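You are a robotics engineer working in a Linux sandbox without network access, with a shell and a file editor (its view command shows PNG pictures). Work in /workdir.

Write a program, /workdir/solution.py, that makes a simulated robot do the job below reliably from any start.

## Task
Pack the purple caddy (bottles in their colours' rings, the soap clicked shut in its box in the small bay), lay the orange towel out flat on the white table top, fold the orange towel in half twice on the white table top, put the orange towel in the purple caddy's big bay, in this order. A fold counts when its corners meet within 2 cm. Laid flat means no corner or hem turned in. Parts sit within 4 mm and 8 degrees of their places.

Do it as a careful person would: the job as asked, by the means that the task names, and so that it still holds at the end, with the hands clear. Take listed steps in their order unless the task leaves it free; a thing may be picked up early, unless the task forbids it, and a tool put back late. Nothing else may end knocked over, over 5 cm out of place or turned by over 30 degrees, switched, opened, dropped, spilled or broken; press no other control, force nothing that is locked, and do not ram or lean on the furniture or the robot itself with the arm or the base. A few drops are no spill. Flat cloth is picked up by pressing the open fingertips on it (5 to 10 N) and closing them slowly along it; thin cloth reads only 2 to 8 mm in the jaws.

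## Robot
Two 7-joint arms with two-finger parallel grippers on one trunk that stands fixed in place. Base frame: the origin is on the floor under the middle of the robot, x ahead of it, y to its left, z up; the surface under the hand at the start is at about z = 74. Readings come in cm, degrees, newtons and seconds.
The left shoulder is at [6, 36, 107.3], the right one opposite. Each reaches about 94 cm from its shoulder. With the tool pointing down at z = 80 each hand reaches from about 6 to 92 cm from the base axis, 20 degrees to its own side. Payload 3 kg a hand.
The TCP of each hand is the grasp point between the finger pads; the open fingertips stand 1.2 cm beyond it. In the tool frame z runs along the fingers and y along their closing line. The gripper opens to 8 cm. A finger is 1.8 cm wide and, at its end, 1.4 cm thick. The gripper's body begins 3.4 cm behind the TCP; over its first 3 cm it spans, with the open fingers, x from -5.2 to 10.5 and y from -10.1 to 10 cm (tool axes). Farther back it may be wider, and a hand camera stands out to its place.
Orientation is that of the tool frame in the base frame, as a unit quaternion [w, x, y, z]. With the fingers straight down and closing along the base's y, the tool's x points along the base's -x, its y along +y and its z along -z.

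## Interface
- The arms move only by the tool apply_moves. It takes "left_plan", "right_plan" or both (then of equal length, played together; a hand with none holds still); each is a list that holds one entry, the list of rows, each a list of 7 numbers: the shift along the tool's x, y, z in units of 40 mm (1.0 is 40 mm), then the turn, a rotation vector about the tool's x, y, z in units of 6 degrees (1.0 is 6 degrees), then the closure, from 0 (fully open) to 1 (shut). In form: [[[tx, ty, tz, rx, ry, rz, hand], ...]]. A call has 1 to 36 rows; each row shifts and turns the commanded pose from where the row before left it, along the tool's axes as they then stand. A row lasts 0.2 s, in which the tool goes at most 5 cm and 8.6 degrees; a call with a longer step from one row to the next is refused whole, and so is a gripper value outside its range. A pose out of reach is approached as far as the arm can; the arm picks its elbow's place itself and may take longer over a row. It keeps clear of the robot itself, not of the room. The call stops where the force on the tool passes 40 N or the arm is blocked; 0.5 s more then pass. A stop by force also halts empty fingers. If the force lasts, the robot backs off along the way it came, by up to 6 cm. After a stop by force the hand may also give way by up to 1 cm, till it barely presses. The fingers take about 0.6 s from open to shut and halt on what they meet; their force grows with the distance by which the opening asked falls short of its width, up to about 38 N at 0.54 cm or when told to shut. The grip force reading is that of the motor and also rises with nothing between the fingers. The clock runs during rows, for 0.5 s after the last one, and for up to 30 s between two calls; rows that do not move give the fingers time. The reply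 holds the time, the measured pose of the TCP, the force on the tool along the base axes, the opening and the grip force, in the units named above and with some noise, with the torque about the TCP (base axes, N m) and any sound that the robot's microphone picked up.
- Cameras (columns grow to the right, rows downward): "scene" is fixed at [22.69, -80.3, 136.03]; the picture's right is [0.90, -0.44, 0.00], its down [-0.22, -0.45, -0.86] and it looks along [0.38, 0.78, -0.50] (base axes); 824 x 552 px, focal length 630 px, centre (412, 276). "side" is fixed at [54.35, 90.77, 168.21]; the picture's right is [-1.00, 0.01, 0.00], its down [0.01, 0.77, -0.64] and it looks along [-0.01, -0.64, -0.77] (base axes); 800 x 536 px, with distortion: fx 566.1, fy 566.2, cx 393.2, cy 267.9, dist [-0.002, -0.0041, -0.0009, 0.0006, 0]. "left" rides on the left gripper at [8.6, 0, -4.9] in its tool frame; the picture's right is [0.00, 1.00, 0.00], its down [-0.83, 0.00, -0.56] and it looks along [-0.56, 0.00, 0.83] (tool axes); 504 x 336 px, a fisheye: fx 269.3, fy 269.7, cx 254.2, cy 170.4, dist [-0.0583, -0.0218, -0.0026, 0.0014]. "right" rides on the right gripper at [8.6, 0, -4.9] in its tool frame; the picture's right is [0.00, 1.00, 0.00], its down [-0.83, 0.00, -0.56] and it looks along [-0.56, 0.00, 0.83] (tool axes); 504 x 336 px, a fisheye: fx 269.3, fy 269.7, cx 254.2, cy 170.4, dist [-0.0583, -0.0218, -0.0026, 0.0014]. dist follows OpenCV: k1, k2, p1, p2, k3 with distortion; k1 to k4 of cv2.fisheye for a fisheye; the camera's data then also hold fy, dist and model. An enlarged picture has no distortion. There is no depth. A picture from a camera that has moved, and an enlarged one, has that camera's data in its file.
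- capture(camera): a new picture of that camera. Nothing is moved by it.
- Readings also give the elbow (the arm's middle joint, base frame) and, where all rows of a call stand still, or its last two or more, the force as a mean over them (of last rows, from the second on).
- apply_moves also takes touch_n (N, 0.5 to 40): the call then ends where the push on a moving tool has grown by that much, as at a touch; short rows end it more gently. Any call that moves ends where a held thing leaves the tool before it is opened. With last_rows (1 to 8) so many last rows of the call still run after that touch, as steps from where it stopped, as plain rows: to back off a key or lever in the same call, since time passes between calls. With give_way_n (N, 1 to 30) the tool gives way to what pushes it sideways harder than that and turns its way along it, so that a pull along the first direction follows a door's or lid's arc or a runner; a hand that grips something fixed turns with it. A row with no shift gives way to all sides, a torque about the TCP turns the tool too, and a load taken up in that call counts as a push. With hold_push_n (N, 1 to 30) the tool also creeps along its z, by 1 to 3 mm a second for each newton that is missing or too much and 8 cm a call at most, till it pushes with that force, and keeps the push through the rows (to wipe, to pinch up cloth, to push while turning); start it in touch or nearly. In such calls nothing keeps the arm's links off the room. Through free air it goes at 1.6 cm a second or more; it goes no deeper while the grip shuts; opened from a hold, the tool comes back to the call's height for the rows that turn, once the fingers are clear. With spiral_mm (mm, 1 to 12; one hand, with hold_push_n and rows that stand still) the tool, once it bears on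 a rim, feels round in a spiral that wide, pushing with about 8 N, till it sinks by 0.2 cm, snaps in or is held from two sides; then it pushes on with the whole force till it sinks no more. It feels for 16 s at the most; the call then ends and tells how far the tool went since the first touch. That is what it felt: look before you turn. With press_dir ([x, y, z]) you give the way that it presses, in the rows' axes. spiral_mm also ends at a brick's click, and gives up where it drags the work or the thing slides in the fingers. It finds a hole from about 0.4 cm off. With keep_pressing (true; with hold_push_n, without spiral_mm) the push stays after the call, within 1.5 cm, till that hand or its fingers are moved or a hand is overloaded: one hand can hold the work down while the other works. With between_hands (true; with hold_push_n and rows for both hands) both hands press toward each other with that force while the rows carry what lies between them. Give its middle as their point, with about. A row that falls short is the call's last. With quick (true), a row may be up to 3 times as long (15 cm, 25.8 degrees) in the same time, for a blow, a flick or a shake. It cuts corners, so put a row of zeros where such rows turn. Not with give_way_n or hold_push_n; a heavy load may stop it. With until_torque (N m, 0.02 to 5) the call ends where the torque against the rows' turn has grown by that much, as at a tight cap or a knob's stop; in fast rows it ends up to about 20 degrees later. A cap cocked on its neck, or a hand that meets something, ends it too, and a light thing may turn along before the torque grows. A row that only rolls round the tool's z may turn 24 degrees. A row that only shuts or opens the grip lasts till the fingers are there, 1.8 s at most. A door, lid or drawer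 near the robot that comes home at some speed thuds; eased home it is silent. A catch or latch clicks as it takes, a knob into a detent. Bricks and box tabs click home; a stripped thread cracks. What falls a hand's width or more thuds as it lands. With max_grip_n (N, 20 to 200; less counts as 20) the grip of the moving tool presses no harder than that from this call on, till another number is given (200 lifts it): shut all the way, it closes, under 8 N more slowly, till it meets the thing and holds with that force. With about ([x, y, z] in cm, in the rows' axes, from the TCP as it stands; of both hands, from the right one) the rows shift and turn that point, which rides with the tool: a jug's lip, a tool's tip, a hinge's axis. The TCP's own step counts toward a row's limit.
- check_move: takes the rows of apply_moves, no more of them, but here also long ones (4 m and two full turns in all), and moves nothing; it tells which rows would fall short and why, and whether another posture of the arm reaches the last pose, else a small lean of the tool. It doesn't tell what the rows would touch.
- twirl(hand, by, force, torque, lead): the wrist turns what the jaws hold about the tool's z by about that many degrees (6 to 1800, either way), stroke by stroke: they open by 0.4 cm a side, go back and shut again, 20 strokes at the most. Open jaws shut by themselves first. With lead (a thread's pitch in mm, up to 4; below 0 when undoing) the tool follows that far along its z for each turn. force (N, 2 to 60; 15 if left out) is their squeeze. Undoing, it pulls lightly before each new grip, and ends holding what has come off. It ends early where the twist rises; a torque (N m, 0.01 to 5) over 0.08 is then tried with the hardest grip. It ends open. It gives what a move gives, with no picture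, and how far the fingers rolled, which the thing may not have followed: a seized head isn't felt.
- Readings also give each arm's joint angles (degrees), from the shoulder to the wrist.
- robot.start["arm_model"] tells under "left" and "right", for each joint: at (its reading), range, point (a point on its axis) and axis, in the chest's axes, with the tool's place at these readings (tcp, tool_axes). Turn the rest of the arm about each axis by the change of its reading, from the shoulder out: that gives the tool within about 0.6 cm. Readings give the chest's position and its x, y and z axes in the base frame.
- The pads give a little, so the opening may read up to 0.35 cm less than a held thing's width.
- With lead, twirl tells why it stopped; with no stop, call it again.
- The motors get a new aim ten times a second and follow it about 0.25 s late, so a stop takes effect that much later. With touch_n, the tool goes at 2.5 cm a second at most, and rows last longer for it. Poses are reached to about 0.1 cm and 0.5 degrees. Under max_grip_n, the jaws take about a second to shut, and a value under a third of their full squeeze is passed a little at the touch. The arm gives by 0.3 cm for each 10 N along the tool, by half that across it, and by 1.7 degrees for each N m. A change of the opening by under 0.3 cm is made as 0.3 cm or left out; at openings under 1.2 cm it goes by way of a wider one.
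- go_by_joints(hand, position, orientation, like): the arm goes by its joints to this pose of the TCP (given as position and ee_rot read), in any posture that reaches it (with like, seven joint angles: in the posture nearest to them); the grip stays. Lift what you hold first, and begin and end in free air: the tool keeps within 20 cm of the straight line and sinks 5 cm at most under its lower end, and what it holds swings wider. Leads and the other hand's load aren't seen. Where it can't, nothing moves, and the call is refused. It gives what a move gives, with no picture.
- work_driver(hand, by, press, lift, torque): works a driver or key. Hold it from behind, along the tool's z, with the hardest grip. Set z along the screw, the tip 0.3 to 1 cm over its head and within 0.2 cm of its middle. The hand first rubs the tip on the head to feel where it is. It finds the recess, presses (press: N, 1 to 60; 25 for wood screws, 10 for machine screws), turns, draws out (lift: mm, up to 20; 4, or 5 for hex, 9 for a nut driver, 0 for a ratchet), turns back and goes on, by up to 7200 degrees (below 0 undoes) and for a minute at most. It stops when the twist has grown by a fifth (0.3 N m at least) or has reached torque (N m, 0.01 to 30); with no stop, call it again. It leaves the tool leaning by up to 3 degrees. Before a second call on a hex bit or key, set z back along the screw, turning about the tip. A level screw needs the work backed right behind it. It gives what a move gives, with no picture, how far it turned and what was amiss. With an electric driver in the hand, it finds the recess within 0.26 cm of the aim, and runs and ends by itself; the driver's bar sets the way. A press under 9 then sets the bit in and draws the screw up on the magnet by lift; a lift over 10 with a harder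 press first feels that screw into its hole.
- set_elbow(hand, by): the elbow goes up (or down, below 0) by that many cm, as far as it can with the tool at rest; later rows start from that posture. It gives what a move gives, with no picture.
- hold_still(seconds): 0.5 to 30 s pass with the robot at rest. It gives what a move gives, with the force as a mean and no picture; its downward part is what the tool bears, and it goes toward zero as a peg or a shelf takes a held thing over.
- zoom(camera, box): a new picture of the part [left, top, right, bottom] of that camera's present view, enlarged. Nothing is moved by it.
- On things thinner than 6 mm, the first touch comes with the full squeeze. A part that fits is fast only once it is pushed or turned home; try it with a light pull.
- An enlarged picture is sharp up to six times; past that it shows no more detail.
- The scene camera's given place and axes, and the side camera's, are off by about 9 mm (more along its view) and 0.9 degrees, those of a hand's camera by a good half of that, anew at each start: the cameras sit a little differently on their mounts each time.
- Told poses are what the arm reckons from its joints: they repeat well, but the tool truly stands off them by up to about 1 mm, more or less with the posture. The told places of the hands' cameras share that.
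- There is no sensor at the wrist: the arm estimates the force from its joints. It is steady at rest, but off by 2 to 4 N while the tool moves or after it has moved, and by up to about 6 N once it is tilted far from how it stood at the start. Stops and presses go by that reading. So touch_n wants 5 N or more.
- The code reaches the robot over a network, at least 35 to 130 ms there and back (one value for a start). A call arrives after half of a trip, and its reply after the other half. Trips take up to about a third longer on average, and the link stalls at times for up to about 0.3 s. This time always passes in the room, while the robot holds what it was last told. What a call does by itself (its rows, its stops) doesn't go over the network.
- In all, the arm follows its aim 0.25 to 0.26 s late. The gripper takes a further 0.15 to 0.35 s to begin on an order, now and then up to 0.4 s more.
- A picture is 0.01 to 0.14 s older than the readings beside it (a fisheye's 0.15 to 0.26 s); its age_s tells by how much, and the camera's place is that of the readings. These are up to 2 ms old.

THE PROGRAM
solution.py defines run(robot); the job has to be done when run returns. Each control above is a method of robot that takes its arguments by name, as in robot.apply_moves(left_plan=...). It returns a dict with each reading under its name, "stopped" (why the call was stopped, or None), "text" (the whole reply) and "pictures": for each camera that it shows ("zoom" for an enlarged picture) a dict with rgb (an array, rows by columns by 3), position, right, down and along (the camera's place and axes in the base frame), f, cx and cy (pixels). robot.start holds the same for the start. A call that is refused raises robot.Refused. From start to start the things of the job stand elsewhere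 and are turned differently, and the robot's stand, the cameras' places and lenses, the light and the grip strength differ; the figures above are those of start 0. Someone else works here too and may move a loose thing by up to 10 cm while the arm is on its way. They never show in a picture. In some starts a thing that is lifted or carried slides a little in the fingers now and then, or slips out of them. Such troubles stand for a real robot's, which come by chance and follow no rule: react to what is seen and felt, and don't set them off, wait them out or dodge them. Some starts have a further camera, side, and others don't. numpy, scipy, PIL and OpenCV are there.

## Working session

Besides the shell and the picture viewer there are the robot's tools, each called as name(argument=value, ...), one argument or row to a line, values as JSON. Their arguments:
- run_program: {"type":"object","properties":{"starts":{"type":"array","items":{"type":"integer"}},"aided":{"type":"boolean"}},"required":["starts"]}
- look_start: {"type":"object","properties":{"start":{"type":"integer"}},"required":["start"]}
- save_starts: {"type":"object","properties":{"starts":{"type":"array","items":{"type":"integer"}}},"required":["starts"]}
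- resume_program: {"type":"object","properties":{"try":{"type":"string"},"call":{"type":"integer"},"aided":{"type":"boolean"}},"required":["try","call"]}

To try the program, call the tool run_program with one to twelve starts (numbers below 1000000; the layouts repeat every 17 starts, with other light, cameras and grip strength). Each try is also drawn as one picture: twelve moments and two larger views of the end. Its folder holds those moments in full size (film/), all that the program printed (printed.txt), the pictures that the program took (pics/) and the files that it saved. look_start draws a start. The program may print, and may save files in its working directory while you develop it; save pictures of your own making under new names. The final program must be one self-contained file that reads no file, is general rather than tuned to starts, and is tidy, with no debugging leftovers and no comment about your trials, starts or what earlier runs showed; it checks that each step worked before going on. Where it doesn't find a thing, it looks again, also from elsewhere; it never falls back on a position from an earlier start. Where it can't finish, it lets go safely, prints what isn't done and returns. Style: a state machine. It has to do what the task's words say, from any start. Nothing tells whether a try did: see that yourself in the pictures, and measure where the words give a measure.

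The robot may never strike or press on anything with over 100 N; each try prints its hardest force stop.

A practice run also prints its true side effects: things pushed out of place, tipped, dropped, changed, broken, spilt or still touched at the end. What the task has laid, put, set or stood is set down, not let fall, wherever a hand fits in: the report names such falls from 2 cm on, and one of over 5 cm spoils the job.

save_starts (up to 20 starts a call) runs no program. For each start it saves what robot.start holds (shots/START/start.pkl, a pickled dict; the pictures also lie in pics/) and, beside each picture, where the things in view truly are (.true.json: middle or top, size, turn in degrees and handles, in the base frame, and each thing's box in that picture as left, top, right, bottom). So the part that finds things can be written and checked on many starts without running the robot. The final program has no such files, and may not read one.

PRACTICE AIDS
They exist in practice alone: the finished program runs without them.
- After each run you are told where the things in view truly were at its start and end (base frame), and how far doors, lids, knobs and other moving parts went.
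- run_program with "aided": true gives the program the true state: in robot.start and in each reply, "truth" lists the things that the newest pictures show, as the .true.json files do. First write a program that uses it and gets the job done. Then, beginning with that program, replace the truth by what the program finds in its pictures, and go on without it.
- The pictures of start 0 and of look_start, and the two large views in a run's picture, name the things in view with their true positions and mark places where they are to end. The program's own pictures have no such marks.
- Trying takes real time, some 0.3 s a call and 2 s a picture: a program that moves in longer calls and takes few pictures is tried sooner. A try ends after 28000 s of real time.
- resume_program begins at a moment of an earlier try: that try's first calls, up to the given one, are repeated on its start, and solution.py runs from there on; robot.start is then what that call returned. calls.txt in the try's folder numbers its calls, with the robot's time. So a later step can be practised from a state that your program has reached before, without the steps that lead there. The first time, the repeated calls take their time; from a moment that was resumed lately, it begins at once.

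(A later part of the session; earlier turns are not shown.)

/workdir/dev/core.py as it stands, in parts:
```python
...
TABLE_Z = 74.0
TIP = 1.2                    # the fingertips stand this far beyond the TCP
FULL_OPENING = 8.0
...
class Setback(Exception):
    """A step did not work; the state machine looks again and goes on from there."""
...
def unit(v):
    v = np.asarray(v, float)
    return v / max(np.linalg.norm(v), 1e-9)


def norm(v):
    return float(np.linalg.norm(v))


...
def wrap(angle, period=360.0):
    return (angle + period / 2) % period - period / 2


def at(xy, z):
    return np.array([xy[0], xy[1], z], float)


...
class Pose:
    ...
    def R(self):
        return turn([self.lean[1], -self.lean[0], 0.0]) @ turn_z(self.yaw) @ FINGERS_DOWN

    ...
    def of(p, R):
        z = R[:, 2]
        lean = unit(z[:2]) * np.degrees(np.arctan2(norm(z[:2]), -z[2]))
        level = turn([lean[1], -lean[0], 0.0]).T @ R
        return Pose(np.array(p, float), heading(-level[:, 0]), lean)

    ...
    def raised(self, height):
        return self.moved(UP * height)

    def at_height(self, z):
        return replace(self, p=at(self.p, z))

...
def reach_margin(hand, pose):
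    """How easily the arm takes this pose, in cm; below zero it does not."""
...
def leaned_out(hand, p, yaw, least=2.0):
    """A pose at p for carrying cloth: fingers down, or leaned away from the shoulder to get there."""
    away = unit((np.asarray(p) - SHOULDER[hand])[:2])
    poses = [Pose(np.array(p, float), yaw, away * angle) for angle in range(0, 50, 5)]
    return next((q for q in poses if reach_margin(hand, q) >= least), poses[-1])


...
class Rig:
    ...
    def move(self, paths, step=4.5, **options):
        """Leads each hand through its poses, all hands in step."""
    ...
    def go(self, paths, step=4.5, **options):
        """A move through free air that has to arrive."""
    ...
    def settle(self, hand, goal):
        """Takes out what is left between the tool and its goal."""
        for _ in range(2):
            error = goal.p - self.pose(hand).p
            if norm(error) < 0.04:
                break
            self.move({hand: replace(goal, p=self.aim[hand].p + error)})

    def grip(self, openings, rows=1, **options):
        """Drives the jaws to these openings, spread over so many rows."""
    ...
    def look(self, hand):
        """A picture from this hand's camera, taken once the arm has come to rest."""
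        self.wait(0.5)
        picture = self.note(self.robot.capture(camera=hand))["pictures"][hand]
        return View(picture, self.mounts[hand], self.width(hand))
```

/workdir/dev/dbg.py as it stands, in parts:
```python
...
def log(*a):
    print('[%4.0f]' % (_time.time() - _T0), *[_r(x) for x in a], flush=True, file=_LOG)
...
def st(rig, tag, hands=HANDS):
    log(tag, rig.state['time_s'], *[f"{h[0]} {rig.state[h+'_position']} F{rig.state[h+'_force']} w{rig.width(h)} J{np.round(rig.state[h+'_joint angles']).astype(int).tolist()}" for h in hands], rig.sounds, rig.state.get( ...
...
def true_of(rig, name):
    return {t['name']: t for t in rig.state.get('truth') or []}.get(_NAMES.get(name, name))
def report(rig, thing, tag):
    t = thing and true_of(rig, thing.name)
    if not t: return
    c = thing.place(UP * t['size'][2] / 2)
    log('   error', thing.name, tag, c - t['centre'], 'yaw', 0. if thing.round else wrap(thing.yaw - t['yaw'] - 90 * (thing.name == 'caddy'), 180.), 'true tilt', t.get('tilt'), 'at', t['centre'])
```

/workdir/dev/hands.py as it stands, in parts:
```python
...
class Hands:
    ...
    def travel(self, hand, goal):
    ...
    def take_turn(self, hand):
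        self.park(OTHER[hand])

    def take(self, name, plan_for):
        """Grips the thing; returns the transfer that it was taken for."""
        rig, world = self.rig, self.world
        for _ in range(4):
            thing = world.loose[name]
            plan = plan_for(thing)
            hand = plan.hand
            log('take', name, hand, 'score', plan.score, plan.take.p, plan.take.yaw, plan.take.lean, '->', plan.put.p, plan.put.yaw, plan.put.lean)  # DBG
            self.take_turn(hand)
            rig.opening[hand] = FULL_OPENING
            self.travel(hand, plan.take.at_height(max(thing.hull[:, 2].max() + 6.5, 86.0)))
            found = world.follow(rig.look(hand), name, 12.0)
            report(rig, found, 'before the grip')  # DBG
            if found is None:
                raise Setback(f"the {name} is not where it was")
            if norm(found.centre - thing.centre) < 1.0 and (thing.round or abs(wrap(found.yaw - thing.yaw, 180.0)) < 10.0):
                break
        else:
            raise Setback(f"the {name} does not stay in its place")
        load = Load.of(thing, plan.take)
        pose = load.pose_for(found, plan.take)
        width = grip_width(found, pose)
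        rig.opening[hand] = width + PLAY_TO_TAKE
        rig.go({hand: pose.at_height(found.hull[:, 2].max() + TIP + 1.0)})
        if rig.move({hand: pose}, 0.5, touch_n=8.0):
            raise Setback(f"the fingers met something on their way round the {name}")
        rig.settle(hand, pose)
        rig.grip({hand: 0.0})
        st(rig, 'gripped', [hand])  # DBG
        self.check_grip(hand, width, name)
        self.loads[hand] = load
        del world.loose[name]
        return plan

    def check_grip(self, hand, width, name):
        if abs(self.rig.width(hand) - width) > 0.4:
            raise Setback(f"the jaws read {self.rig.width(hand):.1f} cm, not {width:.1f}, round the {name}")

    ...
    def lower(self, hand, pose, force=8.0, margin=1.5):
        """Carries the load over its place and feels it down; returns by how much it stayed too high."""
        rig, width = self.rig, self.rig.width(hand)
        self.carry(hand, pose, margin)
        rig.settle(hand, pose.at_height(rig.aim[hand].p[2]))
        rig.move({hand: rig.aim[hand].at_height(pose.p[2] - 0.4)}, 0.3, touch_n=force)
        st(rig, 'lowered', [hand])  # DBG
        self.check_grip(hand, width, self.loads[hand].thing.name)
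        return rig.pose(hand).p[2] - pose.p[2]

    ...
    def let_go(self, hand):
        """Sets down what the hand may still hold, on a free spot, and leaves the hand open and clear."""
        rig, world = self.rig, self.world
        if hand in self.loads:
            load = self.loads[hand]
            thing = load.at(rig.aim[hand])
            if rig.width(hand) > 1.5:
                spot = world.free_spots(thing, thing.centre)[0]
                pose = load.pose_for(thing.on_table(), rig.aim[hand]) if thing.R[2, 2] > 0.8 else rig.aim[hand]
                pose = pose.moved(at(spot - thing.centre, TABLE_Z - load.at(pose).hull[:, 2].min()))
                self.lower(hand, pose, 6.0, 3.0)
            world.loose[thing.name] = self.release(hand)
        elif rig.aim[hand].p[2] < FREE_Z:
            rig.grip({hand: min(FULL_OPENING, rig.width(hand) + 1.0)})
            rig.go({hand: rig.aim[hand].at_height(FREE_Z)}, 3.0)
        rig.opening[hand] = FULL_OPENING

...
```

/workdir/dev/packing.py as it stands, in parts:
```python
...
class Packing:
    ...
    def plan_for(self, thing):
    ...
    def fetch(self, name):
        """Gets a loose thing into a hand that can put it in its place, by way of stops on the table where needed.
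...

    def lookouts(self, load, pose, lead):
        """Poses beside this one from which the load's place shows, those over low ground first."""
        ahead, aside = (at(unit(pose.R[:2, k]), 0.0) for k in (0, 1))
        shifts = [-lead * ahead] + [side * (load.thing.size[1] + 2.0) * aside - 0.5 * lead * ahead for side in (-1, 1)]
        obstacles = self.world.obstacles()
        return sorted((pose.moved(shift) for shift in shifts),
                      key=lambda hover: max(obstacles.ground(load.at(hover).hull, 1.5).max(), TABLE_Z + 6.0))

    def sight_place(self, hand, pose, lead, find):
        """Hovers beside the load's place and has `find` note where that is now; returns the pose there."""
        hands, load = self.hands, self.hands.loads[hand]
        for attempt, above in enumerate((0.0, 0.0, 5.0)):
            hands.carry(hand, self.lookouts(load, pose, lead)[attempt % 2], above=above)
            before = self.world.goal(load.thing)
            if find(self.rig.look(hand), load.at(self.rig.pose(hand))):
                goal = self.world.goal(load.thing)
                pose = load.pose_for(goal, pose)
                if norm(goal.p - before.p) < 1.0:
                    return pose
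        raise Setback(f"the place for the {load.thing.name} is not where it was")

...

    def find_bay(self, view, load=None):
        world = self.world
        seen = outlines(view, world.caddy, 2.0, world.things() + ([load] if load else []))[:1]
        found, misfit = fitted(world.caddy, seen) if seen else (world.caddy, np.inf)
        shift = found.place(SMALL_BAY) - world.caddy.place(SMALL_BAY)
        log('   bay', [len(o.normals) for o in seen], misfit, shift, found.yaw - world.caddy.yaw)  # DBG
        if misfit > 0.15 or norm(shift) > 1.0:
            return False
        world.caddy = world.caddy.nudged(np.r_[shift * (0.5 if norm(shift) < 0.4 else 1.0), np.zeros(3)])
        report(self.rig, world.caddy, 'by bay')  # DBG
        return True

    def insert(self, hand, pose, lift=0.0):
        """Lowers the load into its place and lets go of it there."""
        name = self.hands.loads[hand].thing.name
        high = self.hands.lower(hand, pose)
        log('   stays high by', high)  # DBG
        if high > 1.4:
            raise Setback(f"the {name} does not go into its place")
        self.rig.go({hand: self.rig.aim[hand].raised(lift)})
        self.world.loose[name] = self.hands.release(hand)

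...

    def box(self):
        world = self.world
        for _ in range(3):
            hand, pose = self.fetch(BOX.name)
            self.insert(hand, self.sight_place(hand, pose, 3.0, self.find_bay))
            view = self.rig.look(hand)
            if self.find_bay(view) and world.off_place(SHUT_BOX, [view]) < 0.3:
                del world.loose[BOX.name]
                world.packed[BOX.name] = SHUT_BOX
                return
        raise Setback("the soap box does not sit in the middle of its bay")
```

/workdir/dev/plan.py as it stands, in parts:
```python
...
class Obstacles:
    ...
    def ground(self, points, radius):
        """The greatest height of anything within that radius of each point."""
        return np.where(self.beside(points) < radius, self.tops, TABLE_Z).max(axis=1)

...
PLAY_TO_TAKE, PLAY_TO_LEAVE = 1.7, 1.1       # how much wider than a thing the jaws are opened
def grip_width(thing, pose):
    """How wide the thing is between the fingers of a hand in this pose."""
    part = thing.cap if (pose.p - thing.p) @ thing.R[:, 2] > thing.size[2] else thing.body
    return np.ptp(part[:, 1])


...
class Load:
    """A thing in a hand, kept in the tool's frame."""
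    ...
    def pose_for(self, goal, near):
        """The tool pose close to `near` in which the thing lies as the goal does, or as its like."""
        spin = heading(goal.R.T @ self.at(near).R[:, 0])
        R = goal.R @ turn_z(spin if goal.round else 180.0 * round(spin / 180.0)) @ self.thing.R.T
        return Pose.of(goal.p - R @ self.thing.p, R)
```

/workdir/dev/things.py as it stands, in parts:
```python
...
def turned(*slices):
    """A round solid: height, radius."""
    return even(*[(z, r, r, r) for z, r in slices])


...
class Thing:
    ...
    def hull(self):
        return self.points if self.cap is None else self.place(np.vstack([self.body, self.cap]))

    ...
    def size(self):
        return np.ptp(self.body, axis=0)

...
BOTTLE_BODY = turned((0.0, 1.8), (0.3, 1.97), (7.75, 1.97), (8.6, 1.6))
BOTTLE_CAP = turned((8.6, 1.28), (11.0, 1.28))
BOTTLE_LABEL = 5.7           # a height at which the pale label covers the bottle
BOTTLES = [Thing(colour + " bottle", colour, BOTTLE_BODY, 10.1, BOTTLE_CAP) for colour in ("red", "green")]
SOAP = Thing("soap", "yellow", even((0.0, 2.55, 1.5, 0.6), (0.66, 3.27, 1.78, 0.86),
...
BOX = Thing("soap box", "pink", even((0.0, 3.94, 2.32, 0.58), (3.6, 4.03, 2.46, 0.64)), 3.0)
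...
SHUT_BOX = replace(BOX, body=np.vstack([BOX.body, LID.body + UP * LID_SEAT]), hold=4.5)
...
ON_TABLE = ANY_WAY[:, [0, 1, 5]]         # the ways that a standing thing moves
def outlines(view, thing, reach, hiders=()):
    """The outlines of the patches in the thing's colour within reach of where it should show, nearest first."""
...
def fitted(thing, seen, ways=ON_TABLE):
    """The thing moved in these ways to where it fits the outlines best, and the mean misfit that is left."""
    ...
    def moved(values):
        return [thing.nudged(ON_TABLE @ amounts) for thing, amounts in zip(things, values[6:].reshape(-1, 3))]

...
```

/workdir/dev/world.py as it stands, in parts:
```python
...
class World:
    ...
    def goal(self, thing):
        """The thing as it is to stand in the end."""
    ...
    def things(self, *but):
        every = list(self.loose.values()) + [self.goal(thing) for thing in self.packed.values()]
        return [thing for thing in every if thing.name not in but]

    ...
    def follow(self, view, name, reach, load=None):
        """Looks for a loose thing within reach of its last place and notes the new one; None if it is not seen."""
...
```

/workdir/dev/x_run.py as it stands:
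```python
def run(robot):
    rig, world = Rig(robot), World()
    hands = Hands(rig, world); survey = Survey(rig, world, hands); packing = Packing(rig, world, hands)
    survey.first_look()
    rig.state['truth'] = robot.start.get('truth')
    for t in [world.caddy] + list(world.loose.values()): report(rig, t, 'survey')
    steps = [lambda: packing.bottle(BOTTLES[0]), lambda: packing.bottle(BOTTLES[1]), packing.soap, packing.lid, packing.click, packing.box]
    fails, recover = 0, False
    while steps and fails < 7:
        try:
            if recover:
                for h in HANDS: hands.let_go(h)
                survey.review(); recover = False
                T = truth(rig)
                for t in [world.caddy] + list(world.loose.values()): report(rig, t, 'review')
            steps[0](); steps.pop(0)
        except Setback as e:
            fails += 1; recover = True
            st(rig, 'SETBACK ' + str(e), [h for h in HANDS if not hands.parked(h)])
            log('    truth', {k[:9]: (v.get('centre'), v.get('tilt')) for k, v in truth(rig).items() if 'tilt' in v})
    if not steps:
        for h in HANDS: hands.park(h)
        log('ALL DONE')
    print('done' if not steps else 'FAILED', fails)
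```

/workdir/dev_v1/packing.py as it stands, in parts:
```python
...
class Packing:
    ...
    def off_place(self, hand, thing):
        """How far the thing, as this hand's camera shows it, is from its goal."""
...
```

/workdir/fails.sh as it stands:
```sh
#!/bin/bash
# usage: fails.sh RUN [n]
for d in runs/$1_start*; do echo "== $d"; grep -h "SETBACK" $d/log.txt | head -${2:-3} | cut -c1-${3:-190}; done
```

```bash
cd /workdir; python3 - <<'E'
def sub(f, a, b, n=1):
    s=open(f).read(); assert s.count(a)>=1, (f,a); open(f,'w').write(s.replace(a,b) if n==0 else s.replace(a,b,n))
def between(f,a,b,new):
    s=open(f).read(); i=s.index(a); j=s.index(b,i) if b else len(s); open(f,'w').write(s[:i]+new+s[j:])
sub('dev/things.py','BOTTLE_BODY, 10.1,','BOTTLE_BODY, 10.45,')
sub('dev/things.py','turned((8.6, 1.28), (11.0, 1.28))','turned((8.6, 1.25), (11.0, 1.25))')
H='dev/hands.py'
between(H,'    def take(self, name, plan_for):','    def check_grip','''    def take(self, name, plan_for):
        """Grips the thing, following it if it has been moved; returns the transfer that it was taken for."""
        rig, world = self.rig, self.world
        for _ in range(5):
            thing = world.loose[name]
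            plan = plan_for(thing)
            hand, load = plan.hand, Load.of(thing, plan.take)
            log('take', name, hand, 'score', plan.score, plan.take.p, plan.take.yaw, plan.take.lean, '->', plan.put.p, plan.put.yaw, plan.put.lean)  # DBG
            self.take_turn(hand)
            rig.opening[hand] = FULL_OPENING
            self.travel(hand, plan.take.at_height(max(thing.hull[:, 2].max() + 6.5, 86.0)))
            found = world.follow(rig.look(hand), name, 12.0)
            report(rig, found, 'before the grip')  # DBG
            if found is None:
                raise Setback(f"the {name} is not where it was")
            in_place = norm(found.centre - thing.centre) < 1.0 and (thing.round or abs(wrap(found.yaw - thing.yaw, 180.0)) < 10.0)
            if in_place and self.grasp(hand, found, load.pose_for(found, plan.take)):
                self.loads[hand] = load
                del world.loose[name]
                return plan
            self.let_go(hand)
        raise Setback(f"the {name} does not let itself be taken")

    def grasp(self, hand, thing, pose):
        """Feels the open fingers down round the thing and shuts them; tells whether they hold it."""
        rig, width = self.rig, grip_width(thing, pose)
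        rig.opening[hand] = width + PLAY_TO_TAKE
        rig.go({hand: pose.at_height(thing.hull[:, 2].max() + TIP + 1.0)})
        if rig.move({hand: pose}, 0.5, touch_n=8.0):
            st(rig, 'MISS met something', [hand])  # DBG
            return False
        rig.settle(hand, pose)
        rig.grip({hand: 0.0})
        st(rig, 'gripped' if abs(rig.width(hand) - width) < 0.4 else 'MISS', [hand])  # DBG
        return abs(rig.width(hand) - width) < 0.4

''')
sub(H,'''        rig.move({hand: rig.aim[hand].at_height(pose.p[2] - 0.4)}, 0.3, touch_n=force)
        st(rig, 'lowered', [hand])  # DBG
''','''        for _ in range(3):
            rig.move({hand: rig.aim[hand].at_height(pose.p[2] - 0.4)}, 0.3, touch_n=force)
            st(rig, 'lowered', [hand])  # DBG
            if rig.pose(hand).p[2] - pose.p[2] < 0.9:
                break
''')
sub(H,'''            rig.grip({hand: min(FULL_OPENING, rig.width(hand) + 1.0)})''','''            rig.grip({hand: rig.width(hand) + 1.0})''')
P='dev/packing.py'
between(P,'    def lookouts(','    def sight_place','''    def lookouts(self, hand, pose, lead):
        """Poses beside this one from which the load's place shows; first those within reach, over the table and over low ground."""
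        world, load = self.world, self.hands.loads[hand]
        ahead, aside = (at(unit(pose.R[:2, k]), 0.0) for k in (0, 1))
        shifts = [-lead * ahead] + [side * (load.thing.size[1] + 2.0) * aside - 0.5 * lead * ahead for side in (-1, 1)]
        obstacles = world.obstacles()

        def drawbacks(hover):
            inside = min((hover.p[:2] - world.low).min(), (world.high - hover.p[:2]).min())
            return (reach_margin(hand, hover.raised(5.0)) < 0.5, inside < 4.5,
                    max(obstacles.ground(load.at(hover).hull, 1.5).max(), TABLE_Z + 5.0))
        return sorted((pose.moved(shift) for shift in shifts), key=drawbacks)

''')
sub(P,'self.lookouts(load, pose, lead)[attempt % 2]','self.lookouts(hand, pose, lead)[attempt % 2]')
between(P,'    def find_bay(','    def insert','')
between(P,'    def box(self):',None,'''    def box(self):
        rig, world = self.rig, self.world
        for tolerance in (0.28, 0.33, 0.4):
            hand, pose = self.fetch(BOX.name)
            self.insert(hand, pose)
            rig.go({hand: leaned_out(hand, at(pose.p, 98.0), pose.yaw)})
            view = rig.look(hand)
            seen = outlines(view, world.caddy, 2.0, world.things())[:1]
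            caddy, misfit = fitted(world.caddy, seen, ON_TABLE[:, :2]) if seen else (world.caddy, np.inf)
            log('   bay', [len(o.normals) for o in seen], misfit, caddy.p - world.caddy.p); report(rig, caddy, 'by bay')  # DBG
            if misfit > 0.2:
                raise Setback("the caddy is not where it was")
            world.caddy = caddy
            log('   true box', true_of(rig, BOX.name) and true_of(rig, BOX.name)['centre'], 'goal', world.goal(BOX).p)  # DBG
            if world.off_place(SHUT_BOX, [view]) < tolerance:
                del world.loose[BOX.name]
                world.packed[BOX.name] = SHUT_BOX
                return
        raise Setback("the soap box does not sit in the middle of its bay")
''')
sub('dev/x_run.py','fails < 7','fails < 4')
E
sed -i 's/SETBACK/SETBACK\\|MISS/' fails.sh; ./build.sh core view things plan world hands survey packing dbg x_run; grep -h -E "placed (red|green)|stays high|hooked" runs/036_start{2,4,5,10,11,13,14,15}/log.txt | grep -E "hooked" | cut -c1-140
```

```text
1533 solution.py
[ 215] hooked, high -0.05 264.3 l [50.3, 34.13, 79.35] F[0.2, -1.3, 0.5] w5.63 J[11, 18, -7, 147, 8, 16, -15]  stopped in row 4 (left hand):
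[ 251] hooked, high 0.09 333.5 l [51.9, 29.49, 79.49] F[0.7, 0.9, 1.4] w5.64 J[48, 24, -34, 141, 37, 22, -22]  stopped in row 3 (left hand):
[ 281] hooked, high 0.05 326.7 l [68.31, 22.74, 79.45] F[0.1, 1.6, 1.1] w5.63 J[37, 42, -26, 105, 29, 39, -96]  stopped in row 5 (left hand)
[ 190] hooked, high -0.03 228.3 l [35.45, 17.57, 79.37] F[0.1, -0.1, 0.7] w5.62 J[34, 9, -1, 164, 0, 7, -59]  stopped in row 3 (left hand): 
[ 269] hooked, high 0.01 316.6 l [36.46, 24.1, 79.41] F[-1.3, 2.2, 3.8] w5.64 J[13, 7, 6, 167, -10, 5, 30]  stopped in row 3 (left hand): th
[ 211] hooked, high 0.03 235.0 l [60.59, 30.58, 79.43] F[0.9, 0.2, -0.9] w5.66 J[8, 28, -2, 126, 2, 25, 30]  stopped in row 4 (left hand): t
[ 175] hooked, high -0.01 217.2 l [44.74, 40.5, 79.39] F[0.3, -0.3, 1.9] w5.66 J[-3, 13, -3, 157, 5, 11, 4]  stopped in row 2 (left hand): t
[ 269] hooked, high -0.03 275.6 l [52.2, 29.59, 79.37] F[-0.3, -0.5, 2.2] w5.63 J[-8, 21, 14, 142, -16, 18, 7]  stopped in row 3 (left hand)
```

run_program(
  starts=[10,13,14,15,19,20,28,33],
  aided=true,
)

```text
start 10: the program ran to its end; ended at 303 s after 151 calls; force stops 0; side effects: none; picture: runs/037_start10/film.png
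truly, at the start (base frame, cm): soap box middle [36.3, 16.4, 75.8], turned 89.0 degrees; soap bar middle [48.9, 10.4, 75.7], turned -120.0 degrees; shampoo bottle middle [27.6, 19.6, 79.5], turned 165.0 degrees; rinse bottle middle [61.0, 9.2, 79.5], turned -73.0 degrees; soap box lid middle [33.1, 4.7, 75.3], turned -167.0 degrees; orange towel middle [50.8, -20.5, 76.6], its own corners [[43.9, -11.3, 74.8], [51.8, -19.5, 74.3], [60.9, -31.7, 74.3], [45.8, -13.0, 78.8]], 22% lying open; white table top top [58.5, -17.5, 74.0], turned -90.0 degrees; purple caddy's big bay top [51.4, -50.0, 74.5], turned -90.0 degrees; bath caddy middle [48.0, -50.0, 76.9], turned -90.0 degrees; floor fan vanes middle [58.8, 51.9, 99.0], turned to 0.0 degrees (shut 0.0, open 180.0)
truly, at the end (base frame, cm): soap box middle [31.6, -43.9, 76.3], turned -90.0 degrees; soap bar middle [31.6, -43.7, 77.4], turned 90.0 degrees; shampoo bottle middle [31.6, -51.9, 80.0], turned 155.0 degrees; rinse bottle middle [31.5, -58.1, 80.0], turned -163.0 degrees; soap box lid middle [31.6, -43.9, 78.9], turned 90.0 degrees; orange towel middle [50.8, -20.5, 76.6], its own corners [[43.9, -11.3, 74.8], [51.8, -19.5, 74.3], [60.9, -31.7, 74.3], [45.8, -13.0, 78.8]], 22% lying open; white table top top [58.5, -17.5, 74.0], turned -90.0 degrees; purple caddy's big bay top [51.4, -50.0, 74.5], turned -90.0 degrees
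truly, parts that move: floor fan vanes turns from 0 (shut) to 180 (open) degrees: 0 at the start, 0 to 0 on the way, 0 at the end
done 0

start 13: the program ran to its end; ended at 291 s after 149 calls; force stops 0; side effects: none; picture: runs/037_start13/film.png
truly, at the start (base frame, cm): soap box middle [60.3, 29.3, 75.8], turned 27.0 degrees; soap bar middle [72.9, 17.4, 75.7], turned -144.0 degrees; shampoo bottle middle [40.0, 30.7, 79.5], turned -102.0 degrees; rinse bottle middle [44.7, 22.3, 79.5], turned 45.0 degrees; soap box lid middle [54.5, 16.1, 75.3], turned 132.0 degrees; orange towel middle [58.6, -9.2, 76.5], its own corners [[49.3, -1.8, 74.8], [59.6, -7.9, 74.3], [71.0, -18.1, 74.3], [52.6, -3.4, 80.4]], 22% lying open; white table top top [68.5, -7.5, 74.0], turned -90.0 degrees; purple caddy's big bay top [61.4, -40.0, 74.5], turned -90.0 degrees; bath caddy middle [58.0, -40.0, 76.9], turned -90.0 degrees; floor fan vanes middle [68.8, 61.9, 99.0], turned to 0.0 degrees (shut 0.0, open 180.0)
truly, at the end (base frame, cm): soap box middle [41.6, -34.0, 76.3], turned -90.0 degrees; soap bar middle [41.7, -33.8, 77.4], turned -90.0 degrees; shampoo bottle middle [41.6, -42.0, 80.0], turned 179.0 degrees; rinse bottle middle [41.5, -48.2, 80.0], turned -21.0 degrees; soap box lid middle [41.5, -34.0, 79.0], turned 90.0 degrees; orange towel middle [58.6, -9.2, 76.5], its own corners [[49.3, -1.8, 74.8], [59.6, -7.9, 74.3], [71.0, -18.1, 74.3], [52.6, -3.4, 80.4]], 22% lying open; purple caddy's big bay top [61.4, -40.0, 74.5], turned -90.0 degrees
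truly, parts that move: floor fan vanes turns from 0 (shut) to 180 (open) degrees: 0 at the start, 0 to 0 on the way, 0 at the end
done 0

start 14: the program ran to its end; ended at 391 s after 231 calls; force stops 0; side effects: bc shampoo on the floor; bc rinse on the floor; picture: runs/037_start14/film.png
truly, at the start (base frame, cm): soap box middle [44.3, 39.3, 75.8], turned 15.0 degrees; soap bar middle [66.6, 24.2, 75.7], turned 148.0 degrees; shampoo bottle middle [34.3, 39.0, 79.5], turned 176.0 degrees; rinse bottle middle [39.4, 26.3, 79.5], turned -3.0 degrees; soap box lid middle [55.6, 29.5, 75.3], turned 165.0 degrees; orange towel middle [60.9, 5.6, 76.5], its own corners [[53.9, 16.6, 75.0], [61.7, 6.2, 74.4], [70.8, -6.1, 74.3], [56.6, 12.6, 78.8]], 23% lying open; white table top top [63.5, 2.5, 74.0], turned -90.0 degrees; purple caddy's big bay top [56.4, -30.0, 74.5], turned -90.0 degrees; bath caddy middle [53.0, -30.0, 76.9], turned -90.0 degrees; floor fan vanes middle [63.8, 71.9, 99.0], turned to 0.0 degrees (shut 0.0, open 180.0)
truly, at the end (base frame, cm): soap box middle [38.3, -38.5, 76.3], turned 110.0 degrees; soap bar middle [38.2, -38.5, 77.4], turned -70.0 degrees; shampoo bottle middle [33.0, -12.3, 2.0], turned 135.0 degrees; rinse bottle middle [-142.6, -204.9, 2.0], turned 86.0 degrees; soap box lid middle [38.3, -38.5, 78.9], turned -70.0 degrees; orange towel middle [60.9, 5.6, 76.5], its own corners [[53.9, 16.6, 75.0], [61.7, 6.2, 74.4], [70.8, -6.1, 74.3], [56.6, 12.6, 78.8]], 23% lying open; white table top top [63.5, 2.5, 74.0], turned -90.0 degrees; purple caddy's big bay top [59.1, -37.7, 74.5], turned -70.0 degrees; bath caddy middle [55.9, -38.9, 76.9], turned -70.0 degrees
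truly, parts that move: floor fan vanes turns from 0 (shut) to 180 (open) degrees: 0 at the start, 0 to 0 on the way, 0 at the end
FAILED 4

start 15: the program ran to its end; ended at 307 s after 163 calls; force stops 0; side effects: none; picture: runs/037_start15/film.png
truly, at the start (base frame, cm): soap box middle [51.3, 28.7, 75.8], turned -12.0 degrees; soap bar middle [67.0, 23.4, 75.7], turned 162.0 degrees; shampoo bottle middle [27.6, 28.4, 79.5], turned 68.0 degrees; rinse bottle middle [29.6, 18.4, 79.5], turned -133.0 degrees; soap box lid middle [57.6, 16.2, 75.3], turned -97.0 degrees; orange towel middle [46.7, -7.3, 76.3], its own corners [[46.5, 5.0, 75.7], [47.6, -6.4, 74.3], [49.7, -22.5, 75.0], [46.2, 2.1, 77.8]], 25% lying open; white table top top [58.5, -7.5, 74.0], turned -90.0 degrees; purple caddy's big bay top [51.4, -40.0, 74.5], turned -90.0 degrees; floor fan vanes middle [58.8, 61.8, 99.0], turned to 0.0 degrees (shut 0.0, open 180.0); bath caddy middle [48.0, -40.0, 76.9], turned -90.0 degrees
truly, at the end (base frame, cm): soap box middle [31.8, -33.8, 76.3], turned 90.0 degrees; soap bar middle [32.0, -34.1, 77.4], turned -90.0 degrees; shampoo bottle middle [31.7, -41.9, 80.0], turned 86.0 degrees; rinse bottle middle [31.6, -48.2, 80.0], turned -159.0 degrees; soap box lid middle [31.8, -33.8, 78.9], turned 90.0 degrees; orange towel middle [46.7, -7.3, 76.3], its own corners [[46.5, 5.0, 75.7], [47.6, -6.4, 74.3], [49.7, -22.5, 75.0], [46.2, 2.1, 77.8]], 25% lying open; white table top top [58.5, -7.5, 74.0], turned -90.0 degrees; purple caddy's big bay top [51.4, -40.0, 74.5], turned -90.0 degrees; floor fan vanes middle [58.8, 61.8, 99.0], turned to 0.0 degrees (shut 0.0, open 180.0)
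truly, parts that move: floor fan vanes turns from 0 (shut) to 180 (open) degrees: 0 at the start, 0 to 0 on the way, 0 at the end
done 0

start 19: the program ran to its end; ended at 336 s after 188 calls; force stops 0; side effects: none; picture: runs/037_start19/film.png
truly, at the start (base frame, cm): soap box middle [51.4, 34.9, 75.8], turned -12.0 degrees; soap bar middle [73.1, 25.6, 75.7], turned -133.0 degrees; shampoo bottle middle [43.6, 25.5, 79.5], turned 110.0 degrees; rinse bottle middle [31.4, 27.0, 79.5], turned 14.0 degrees; soap box lid middle [62.8, 23.7, 75.3], turned -96.0 degrees; orange towel middle [56.9, 0.7, 76.5], its own corners [[52.0, 12.7, 74.8], [57.7, 1.5, 74.3], [64.4, -11.9, 74.3], [52.9, 8.1, 78.4]], 23% lying open; white table top top [63.5, -2.5, 74.0], turned -90.0 degrees; purple caddy's big bay top [56.4, -35.0, 74.5], turned -90.0 degrees; floor fan vanes middle [63.8, 66.9, 99.0], turned to 0.0 degrees (shut 0.0, open 180.0); bath caddy middle [53.0, -35.0, 76.9], turned -90.0 degrees
truly, at the end (base frame, cm): soap box middle [36.6, -28.9, 76.3], turned -90.0 degrees; soap bar middle [36.7, -28.9, 77.4], turned -89.0 degrees; shampoo bottle middle [36.5, -36.8, 80.0], turned 95.0 degrees; rinse bottle middle [36.6, -43.2, 80.0], turned -23.0 degrees; soap box lid middle [36.6, -28.9, 78.9], turned -90.0 degrees; orange towel middle [56.9, 0.7, 76.5], its own corners [[52.0, 12.7, 74.8], [57.7, 1.5, 74.3], [64.4, -11.9, 74.3], [52.9, 8.1, 78.4]], 23% lying open; white table top top [63.5, -2.5, 74.0], turned -90.0 degrees; purple caddy's big bay top [56.4, -35.0, 74.5], turned -90.0 degrees
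truly, parts that move: floor fan vanes turns from 0 (shut) to 180 (open) degrees: 0 at the start, 0 to 0 on the way, 0 at the end
done 1

start 20: the program ran to its end; ended at 370 s after 191 calls; force stops 0; side effects: none; picture: runs/037_start20/film.png
truly, at the start (base frame, cm): soap box middle [73.4, 23.1, 75.8], turned -35.0 degrees; soap bar middle [58.6, 8.7, 75.7], turned -72.0 degrees; shampoo bottle middle [54.7, 26.7, 79.5], turned -95.0 degrees; rinse bottle middle [56.0, 16.6, 79.5], turned 175.0 degrees; soap box lid middle [85.7, 10.8, 75.3], turned 31.0 degrees; orange towel middle [78.3, -13.0, 76.5], its own corners [[72.3, -1.7, 76.2], [79.3, -12.3, 74.3], [87.0, -24.9, 74.3], [73.7, -5.2, 78.3]], 23% lying open; white table top top [83.5, -12.5, 74.0], turned -90.0 degrees; purple caddy's big bay top [76.4, -45.0, 74.5], turned -90.0 degrees; bath caddy middle [73.0, -45.0, 76.9], turned -90.0 degrees
truly, at the end (base frame, cm): soap box middle [56.8, -38.9, 76.3], turned 90.0 degrees; soap bar middle [56.8, -38.9, 77.4], turned 90.0 degrees; shampoo bottle middle [56.5, -46.8, 80.0], turned -173.0 degrees; rinse bottle middle [56.5, -53.1, 80.0], turned 112.0 degrees; soap box lid middle [56.8, -38.8, 79.0], turned -90.0 degrees; orange towel middle [78.3, -13.0, 76.5], its own corners [[72.3, -1.7, 76.2], [79.3, -12.3, 74.3], [87.0, -24.9, 74.3], [73.7, -5.2, 78.3]], 23% lying open; white table top top [83.5, -12.5, 74.0], turned -90.0 degrees; purple caddy's big bay top [76.4, -45.0, 74.5], turned -90.0 degrees
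truly, parts that move: floor fan vanes turns from 0 (shut) to 180 (open) degrees: 0 at the start, 0 to 0 on the way, 0 at the end
done 1

start 28: the program ran to its end; ended at 284 s after 152 calls; force stops 0; side effects: none; picture: runs/037_start28/film.png
truly, at the start (base frame, cm): soap box middle [37.4, 25.1, 75.8], turned 1.0 degrees; soap bar middle [49.8, 21.4, 75.7], turned -28.0 degrees; shampoo bottle middle [45.6, 28.5, 79.5], turned -105.0 degrees; rinse bottle middle [39.9, 19.0, 79.5], turned -89.0 degrees; soap box lid middle [66.1, 21.1, 75.3], turned -50.0 degrees; orange towel middle [46.2, 0.0, 76.4], its own corners [[42.3, 12.4, 74.3], [47.2, 0.3, 74.3], [52.8, -13.3, 74.3], [42.7, 7.7, 77.7]], 24% lying open; white table top top [63.5, -2.5, 74.0], turned -90.0 degrees; purple caddy's big bay top [56.4, -35.0, 74.5], turned -90.0 degrees; bath caddy middle [53.0, -35.0, 76.9], turned -90.0 degrees; floor fan vanes middle [63.8, 66.9, 99.0], turned to 0.0 degrees (shut 0.0, open 180.0)
truly, at the end (base frame, cm): soap box middle [36.5, -28.6, 76.3], turned 90.0 degrees; soap bar middle [36.3, -28.7, 77.4], turned 91.0 degrees; shampoo bottle middle [36.4, -36.7, 80.0], turned 45.0 degrees; rinse bottle middle [36.4, -42.9, 80.0], turned -180.0 degrees; soap box lid middle [36.5, -28.6, 78.9], turned 90.0 degrees; orange towel middle [46.2, 0.0, 76.4], its own corners [[42.3, 12.4, 74.3], [47.2, 0.3, 74.3], [52.8, -13.3, 74.3], [42.7, 7.7, 77.7]], 24% lying open; white table top top [63.5, -2.5, 74.0], turned -90.0 degrees; purple caddy's big bay top [56.3, -34.9, 74.5], turned -90.0 degrees
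truly, parts that move: floor fan vanes turns from 0 (shut) to 180 (open) degrees: 0 at the start, 0 to 0 on the way, 0 at the end
done 0

start 33: the program ran to its end; ended at 392 s after 218 calls; force stops 0; side effects: none; picture: runs/037_start33/film.png
truly, at the start (base frame, cm): soap box middle [52.9, 22.0, 75.8], turned 5.0 degrees; soap bar middle [67.2, 22.0, 75.7], turned 78.0 degrees; shampoo bottle middle [33.8, 31.6, 79.5], turned 27.0 degrees; rinse bottle middle [70.8, 32.1, 79.5], turned 55.0 degrees; soap box lid middle [41.2, 21.2, 75.3], turned -60.0 degrees; orange towel middle [47.7, -5.3, 76.5], its own corners [[39.4, 3.6, 75.8], [48.6, -4.2, 74.3], [58.6, -15.8, 74.3], [42.7, 1.5, 79.5]], 22% lying open; white table top top [63.5, -2.5, 74.0], turned -90.0 degrees; purple caddy's big bay top [56.4, -35.0, 74.5], turned -90.0 degrees; bath caddy middle [53.0, -35.0, 76.9], turned -90.0 degrees; floor fan vanes middle [63.8, 66.9, 99.0], turned to 0.0 degrees (shut 0.0, open 180.0)
truly, at the end (base frame, cm): soap box middle [36.8, -28.7, 76.3], turned 89.0 degrees; soap bar middle [36.8, -28.8, 77.4], turned -91.0 degrees; shampoo bottle middle [36.5, -37.1, 80.0], turned 6.0 degrees; rinse bottle middle [36.5, -43.1, 80.0], turned -53.0 degrees; soap box lid middle [36.8, -28.7, 78.9], turned 89.0 degrees; orange towel middle [47.7, -5.3, 76.5], its own corners [[39.4, 3.6, 75.8], [48.6, -4.2, 74.3], [58.6, -15.8, 74.3], [42.7, 1.5, 79.5]], 22% lying open; white table top top [63.5, -2.5, 74.0], turned -90.0 degrees; purple caddy's big bay top [56.4, -35.0, 74.5], turned -90.0 degrees
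truly, parts that move: floor fan vanes turns from 0 (shut) to 180 (open) degrees: 0 at the start, 0 to 0 on the way, 0 at the end
done 1
```

```bash
cd /workdir; ./fails.sh 037 4 260; grep -h -B3 -A1 "SETBACK" runs/037_start14/log.txt | grep -E "truth|carry|gripped" | cut -c1-300; grep -h -E "stays high|true box|placed soap box| bay " runs/037_start{10,13,15,19,20,28,33}/log.txt | grep -v caddy | cut -c1-100 | awk '{$1="";print}' | tr '\n' ';' | sed 's/  */ /g; s/stays high by//g'
```

```text
== runs/037_start10
== runs/037_start13
== runs/037_start14
[  74] SETBACK the right hand did not get to [ 39.1 -32.1  89.1]: stopped in row 25 (right hand): the held thing left the tool; the commanded pose is now the measured one 101.0 r [35.92, -15.62, 88.93] F[0.5, -0.7, 1.1] w0.0 J[8, -8, 26, 157, 13, 40, 17]  stop
[ 105] SETBACK the left hand did not get to [ 32.6 -34.3  89.1]: stopped in row 31 (left hand): the held thing left the tool; the commanded pose is now the measured one 149.0 l [36.14, -15.76, 89.21] F[0.6, -0.3, -0.2] w0.0 J[18, 30, 40, 115, 2, 43, -99]  stop
[ 197] SETBACK the soap box does not go into its place 277.3 l [36.77, -23.72, 83.21] F[1.0, 0.7, 0.0] w5.66 J[41, 42, 24, 98, -23, 45, -14] heard: snapheard: thud stopped in row 4 (left hand): the force on the tool changed by as much as was asked; the c
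[ 276] SETBACK the soap box does not sit in the middle of its bay 390.4 r [38.24, -38.64, 97.95] F[1.6, 0.0, 2.9] w8.0 J[-23, -35, 20, 165, 16, 50, 54] heard: snapheard: thudheard: thud None
== runs/037_start15
== runs/037_start19
[ 184] SETBACK the caddy is not where it was 276.7 l [36.21, -28.64, 98.11] F[2.1, -1.2, 0.9] w7.96 J[66, 25, 1, 118, 9, -8, -33] heard: snap None
== runs/037_start20
[ 142] SETBACK the left hand did not get to [57.3 -1.5 77.7]: stopped in row 18 (left hand): the held thing left the tool; the commanded pose is now the measured one 226.4 l [70.96, 7.39, 79.64] F[-1.4, 0.7, 1.8] w0.0 J[36, 53, -6, 81, -44, 57, -58]  stopped i
== runs/037_start28
== runs/037_start33
[ 250] SETBACK the caddy is not where it was 334.2 l [36.48, -28.91, 98.23] F[-0.6, -1.3, -1.3] w7.94 J[71, 26, -1, 114, 42, -6, -62] heard: snap None
[  69] gripped 95.6 r [39.48, 26.31, 84.48] F[-0.4, 1.5, -0.4] w2.3 J[42, 51, 25, 78, -15, 62, 46]  None
[  70]    carry 33 heights [1.25, 1.25, 1.25, 1.25, 1.25, 1.25, 1.25, 4.39, 4.39, 4.39, 4.39]
[  75]     truth {'soap box': ([44.3, 39.3, 75.8], 0), 'soap bar': ([66.6, 24.2, 75.7], 0), 'shampoo b': ([34.3, 39.0, 79.5], 0), 'rinse bot': ([36.5, -11.8, 79.5], 0), 'soap box ': ([55.6, 29.5, 75.3], 0), 'bath cadd': ([53.0, -30.0, 76.9], 0)}
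[ 100] gripped 142.4 l [34.17, 39.01, 84.61] F[1.1, 0.4, 5.7] w2.3 J[-30, -6, 23, 164, 12, 42, -175]  None
[ 100]    carry 40 heights [1.48, 1.48, 1.48, 1.48, 1.48, 1.48, 1.48, 1.48, 1.48, 4.62, 4.62, 4.62, 4.62, 4.62]
[ 106]     truth {'soap box': ([44.3, 39.3, 75.8], 0), 'soap bar': ([66.6, 24.2, 75.7], 0), 'shampoo b': ([36.3, -10.5, 79.5], 0), 'rinse bot': ([36.5, -14.9, 79.5], 0), 'soap box ': ([55.6, 29.5, 75.3], 0), 'bath cadd': ([53.0, -30.0, 76.9], 0)}
[ 198]     truth {'soap box': ([36.8, -23.9, 80.5], 0), 'soap bar': ([36.7, -23.9, 81.6], 0), 'shampoo b': ([33.0, -12.3, 2.0], 90), 'rinse bot': ([37.2, -31.3, 78.3], 61), 'soap box ': ([36.8, -23.9, 83.1], 0), 'bath cadd': ([55.9, -38.7, 76.9], 0)}
[ 277]     truth {'soap box': ([38.3, -38.5, 76.3], 0), 'soap bar': ([38.2, -38.5, 77.4], 0), 'shampoo b': ([33.0, -12.3, 2.0], 90), 'rinse bot': ([-142.6, -204.9, 2.0], 90), 'soap box ': ([38.3, -38.5, 78.9], 0), 'bath cadd': ([55.9, -38.9, 76.9], 0)}
 78]  -0.02; 104]  0.12; 127]  0.34; 196]  -0.01; 200] bay [31] 0.18 [-0.1, 0.33, 0.0]; 200] true box [31.6, -43.9, 76.3] goal [31.49, -43.44, 74.5]; 200] placed soap box [48] 0.22 [-0.22, -0.03, 0.0] -0.72; 83]  1.29; 109]  0.13; 137]  0.37; 193]  -0.06; 198] bay [28] 0.12 [0.08, 0.29, 0.0]; 198] true box [41.6, -34.0, 76.3] goal [41.58, -33.57, 74.5]; 198] placed soap box [48] 0.14 [-0.09, -0.19, 0.0] -0.43; 78]  0.05; 107]  0.13; 130]  0.4; 208]  0.07; 212] bay [35] 0.07 [-0.34, 0.19, 0.0]; 212] true box [31.8, -33.8, 76.3] goal [31.5, -33.55, 74.5]; 212] placed soap box [48] 0.17 [0.26, 0.07, 0.0] 1.71; 80]  0.18; 103]  0.03; 130]  0.38; 179]  -0.05; 184] bay [15] 0.4 [5.66, -0.93, 0.0]; 199] placed soap box [36, 48] 0.11 [-0.14, -0.37, 0.0] 0.03; 213]  0.01; 216] bay [27] 0.05 [-0.17, 0.21, 0.0]; 216] true box [36.6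, -28.9, 76.3] goal [36.48, -28.54, 74.5]; 216] placed soap box [48] 0.12 [0.07, -0.15, 0.0] 0.38; 72]  0.02; 96]  0.11; 123]  0.32; 233]  0.01; 238] bay [28] 0.05 [-0.16, 0.26, 0.0]; 238] true box [56.8, -38.9, 76.3] goal [56.53, -38.5, 74.5]; 238] placed soap box [48] 0.15 [0.18, -0.07, 0.0] -0.04; 84]  0.04; 112]  0.08; 132]  0.37; 197]  -0.03; 201] bay [27] 0.16 [0.08, 0.15, 0.0]; 201] true box [36.5, -28.6, 76.3] goal [36.52, -28.45, 74.5]; 201] placed soap box [48] 0.12 [-0.01, 0.09, 0.0] 1.04; 95]  0.0; 126]  0.07; 152]  0.37; 220]  0.0; 225] bay [28] 0.05 [-0.25, 0.32, 0.0]; 225] true box [36.7, -29.0, 76.3] goal [36.46, -28.7, 74.5]; 225] placed soap box [48] 0.13 [0.25, -0.14, 0.0] 1.07; 246]  -0.01; 250] bay [15] 0.42 [5.79, -1.25, 0.0]; 267] placed soap box [35, 48] 0.13 [-0.21, -0.07, 0.0] -0.97; 281]  0.01; 284] bay [28] 0.04 [-0.19, 0.05, 0.0]; 284] true box [36.8, -28.7, 76.3] goal [36.5, -28.72, 74.5]; 284] placed soap box [48] 0.12 [0.24, 0.11, 0.0] 0.24;
```

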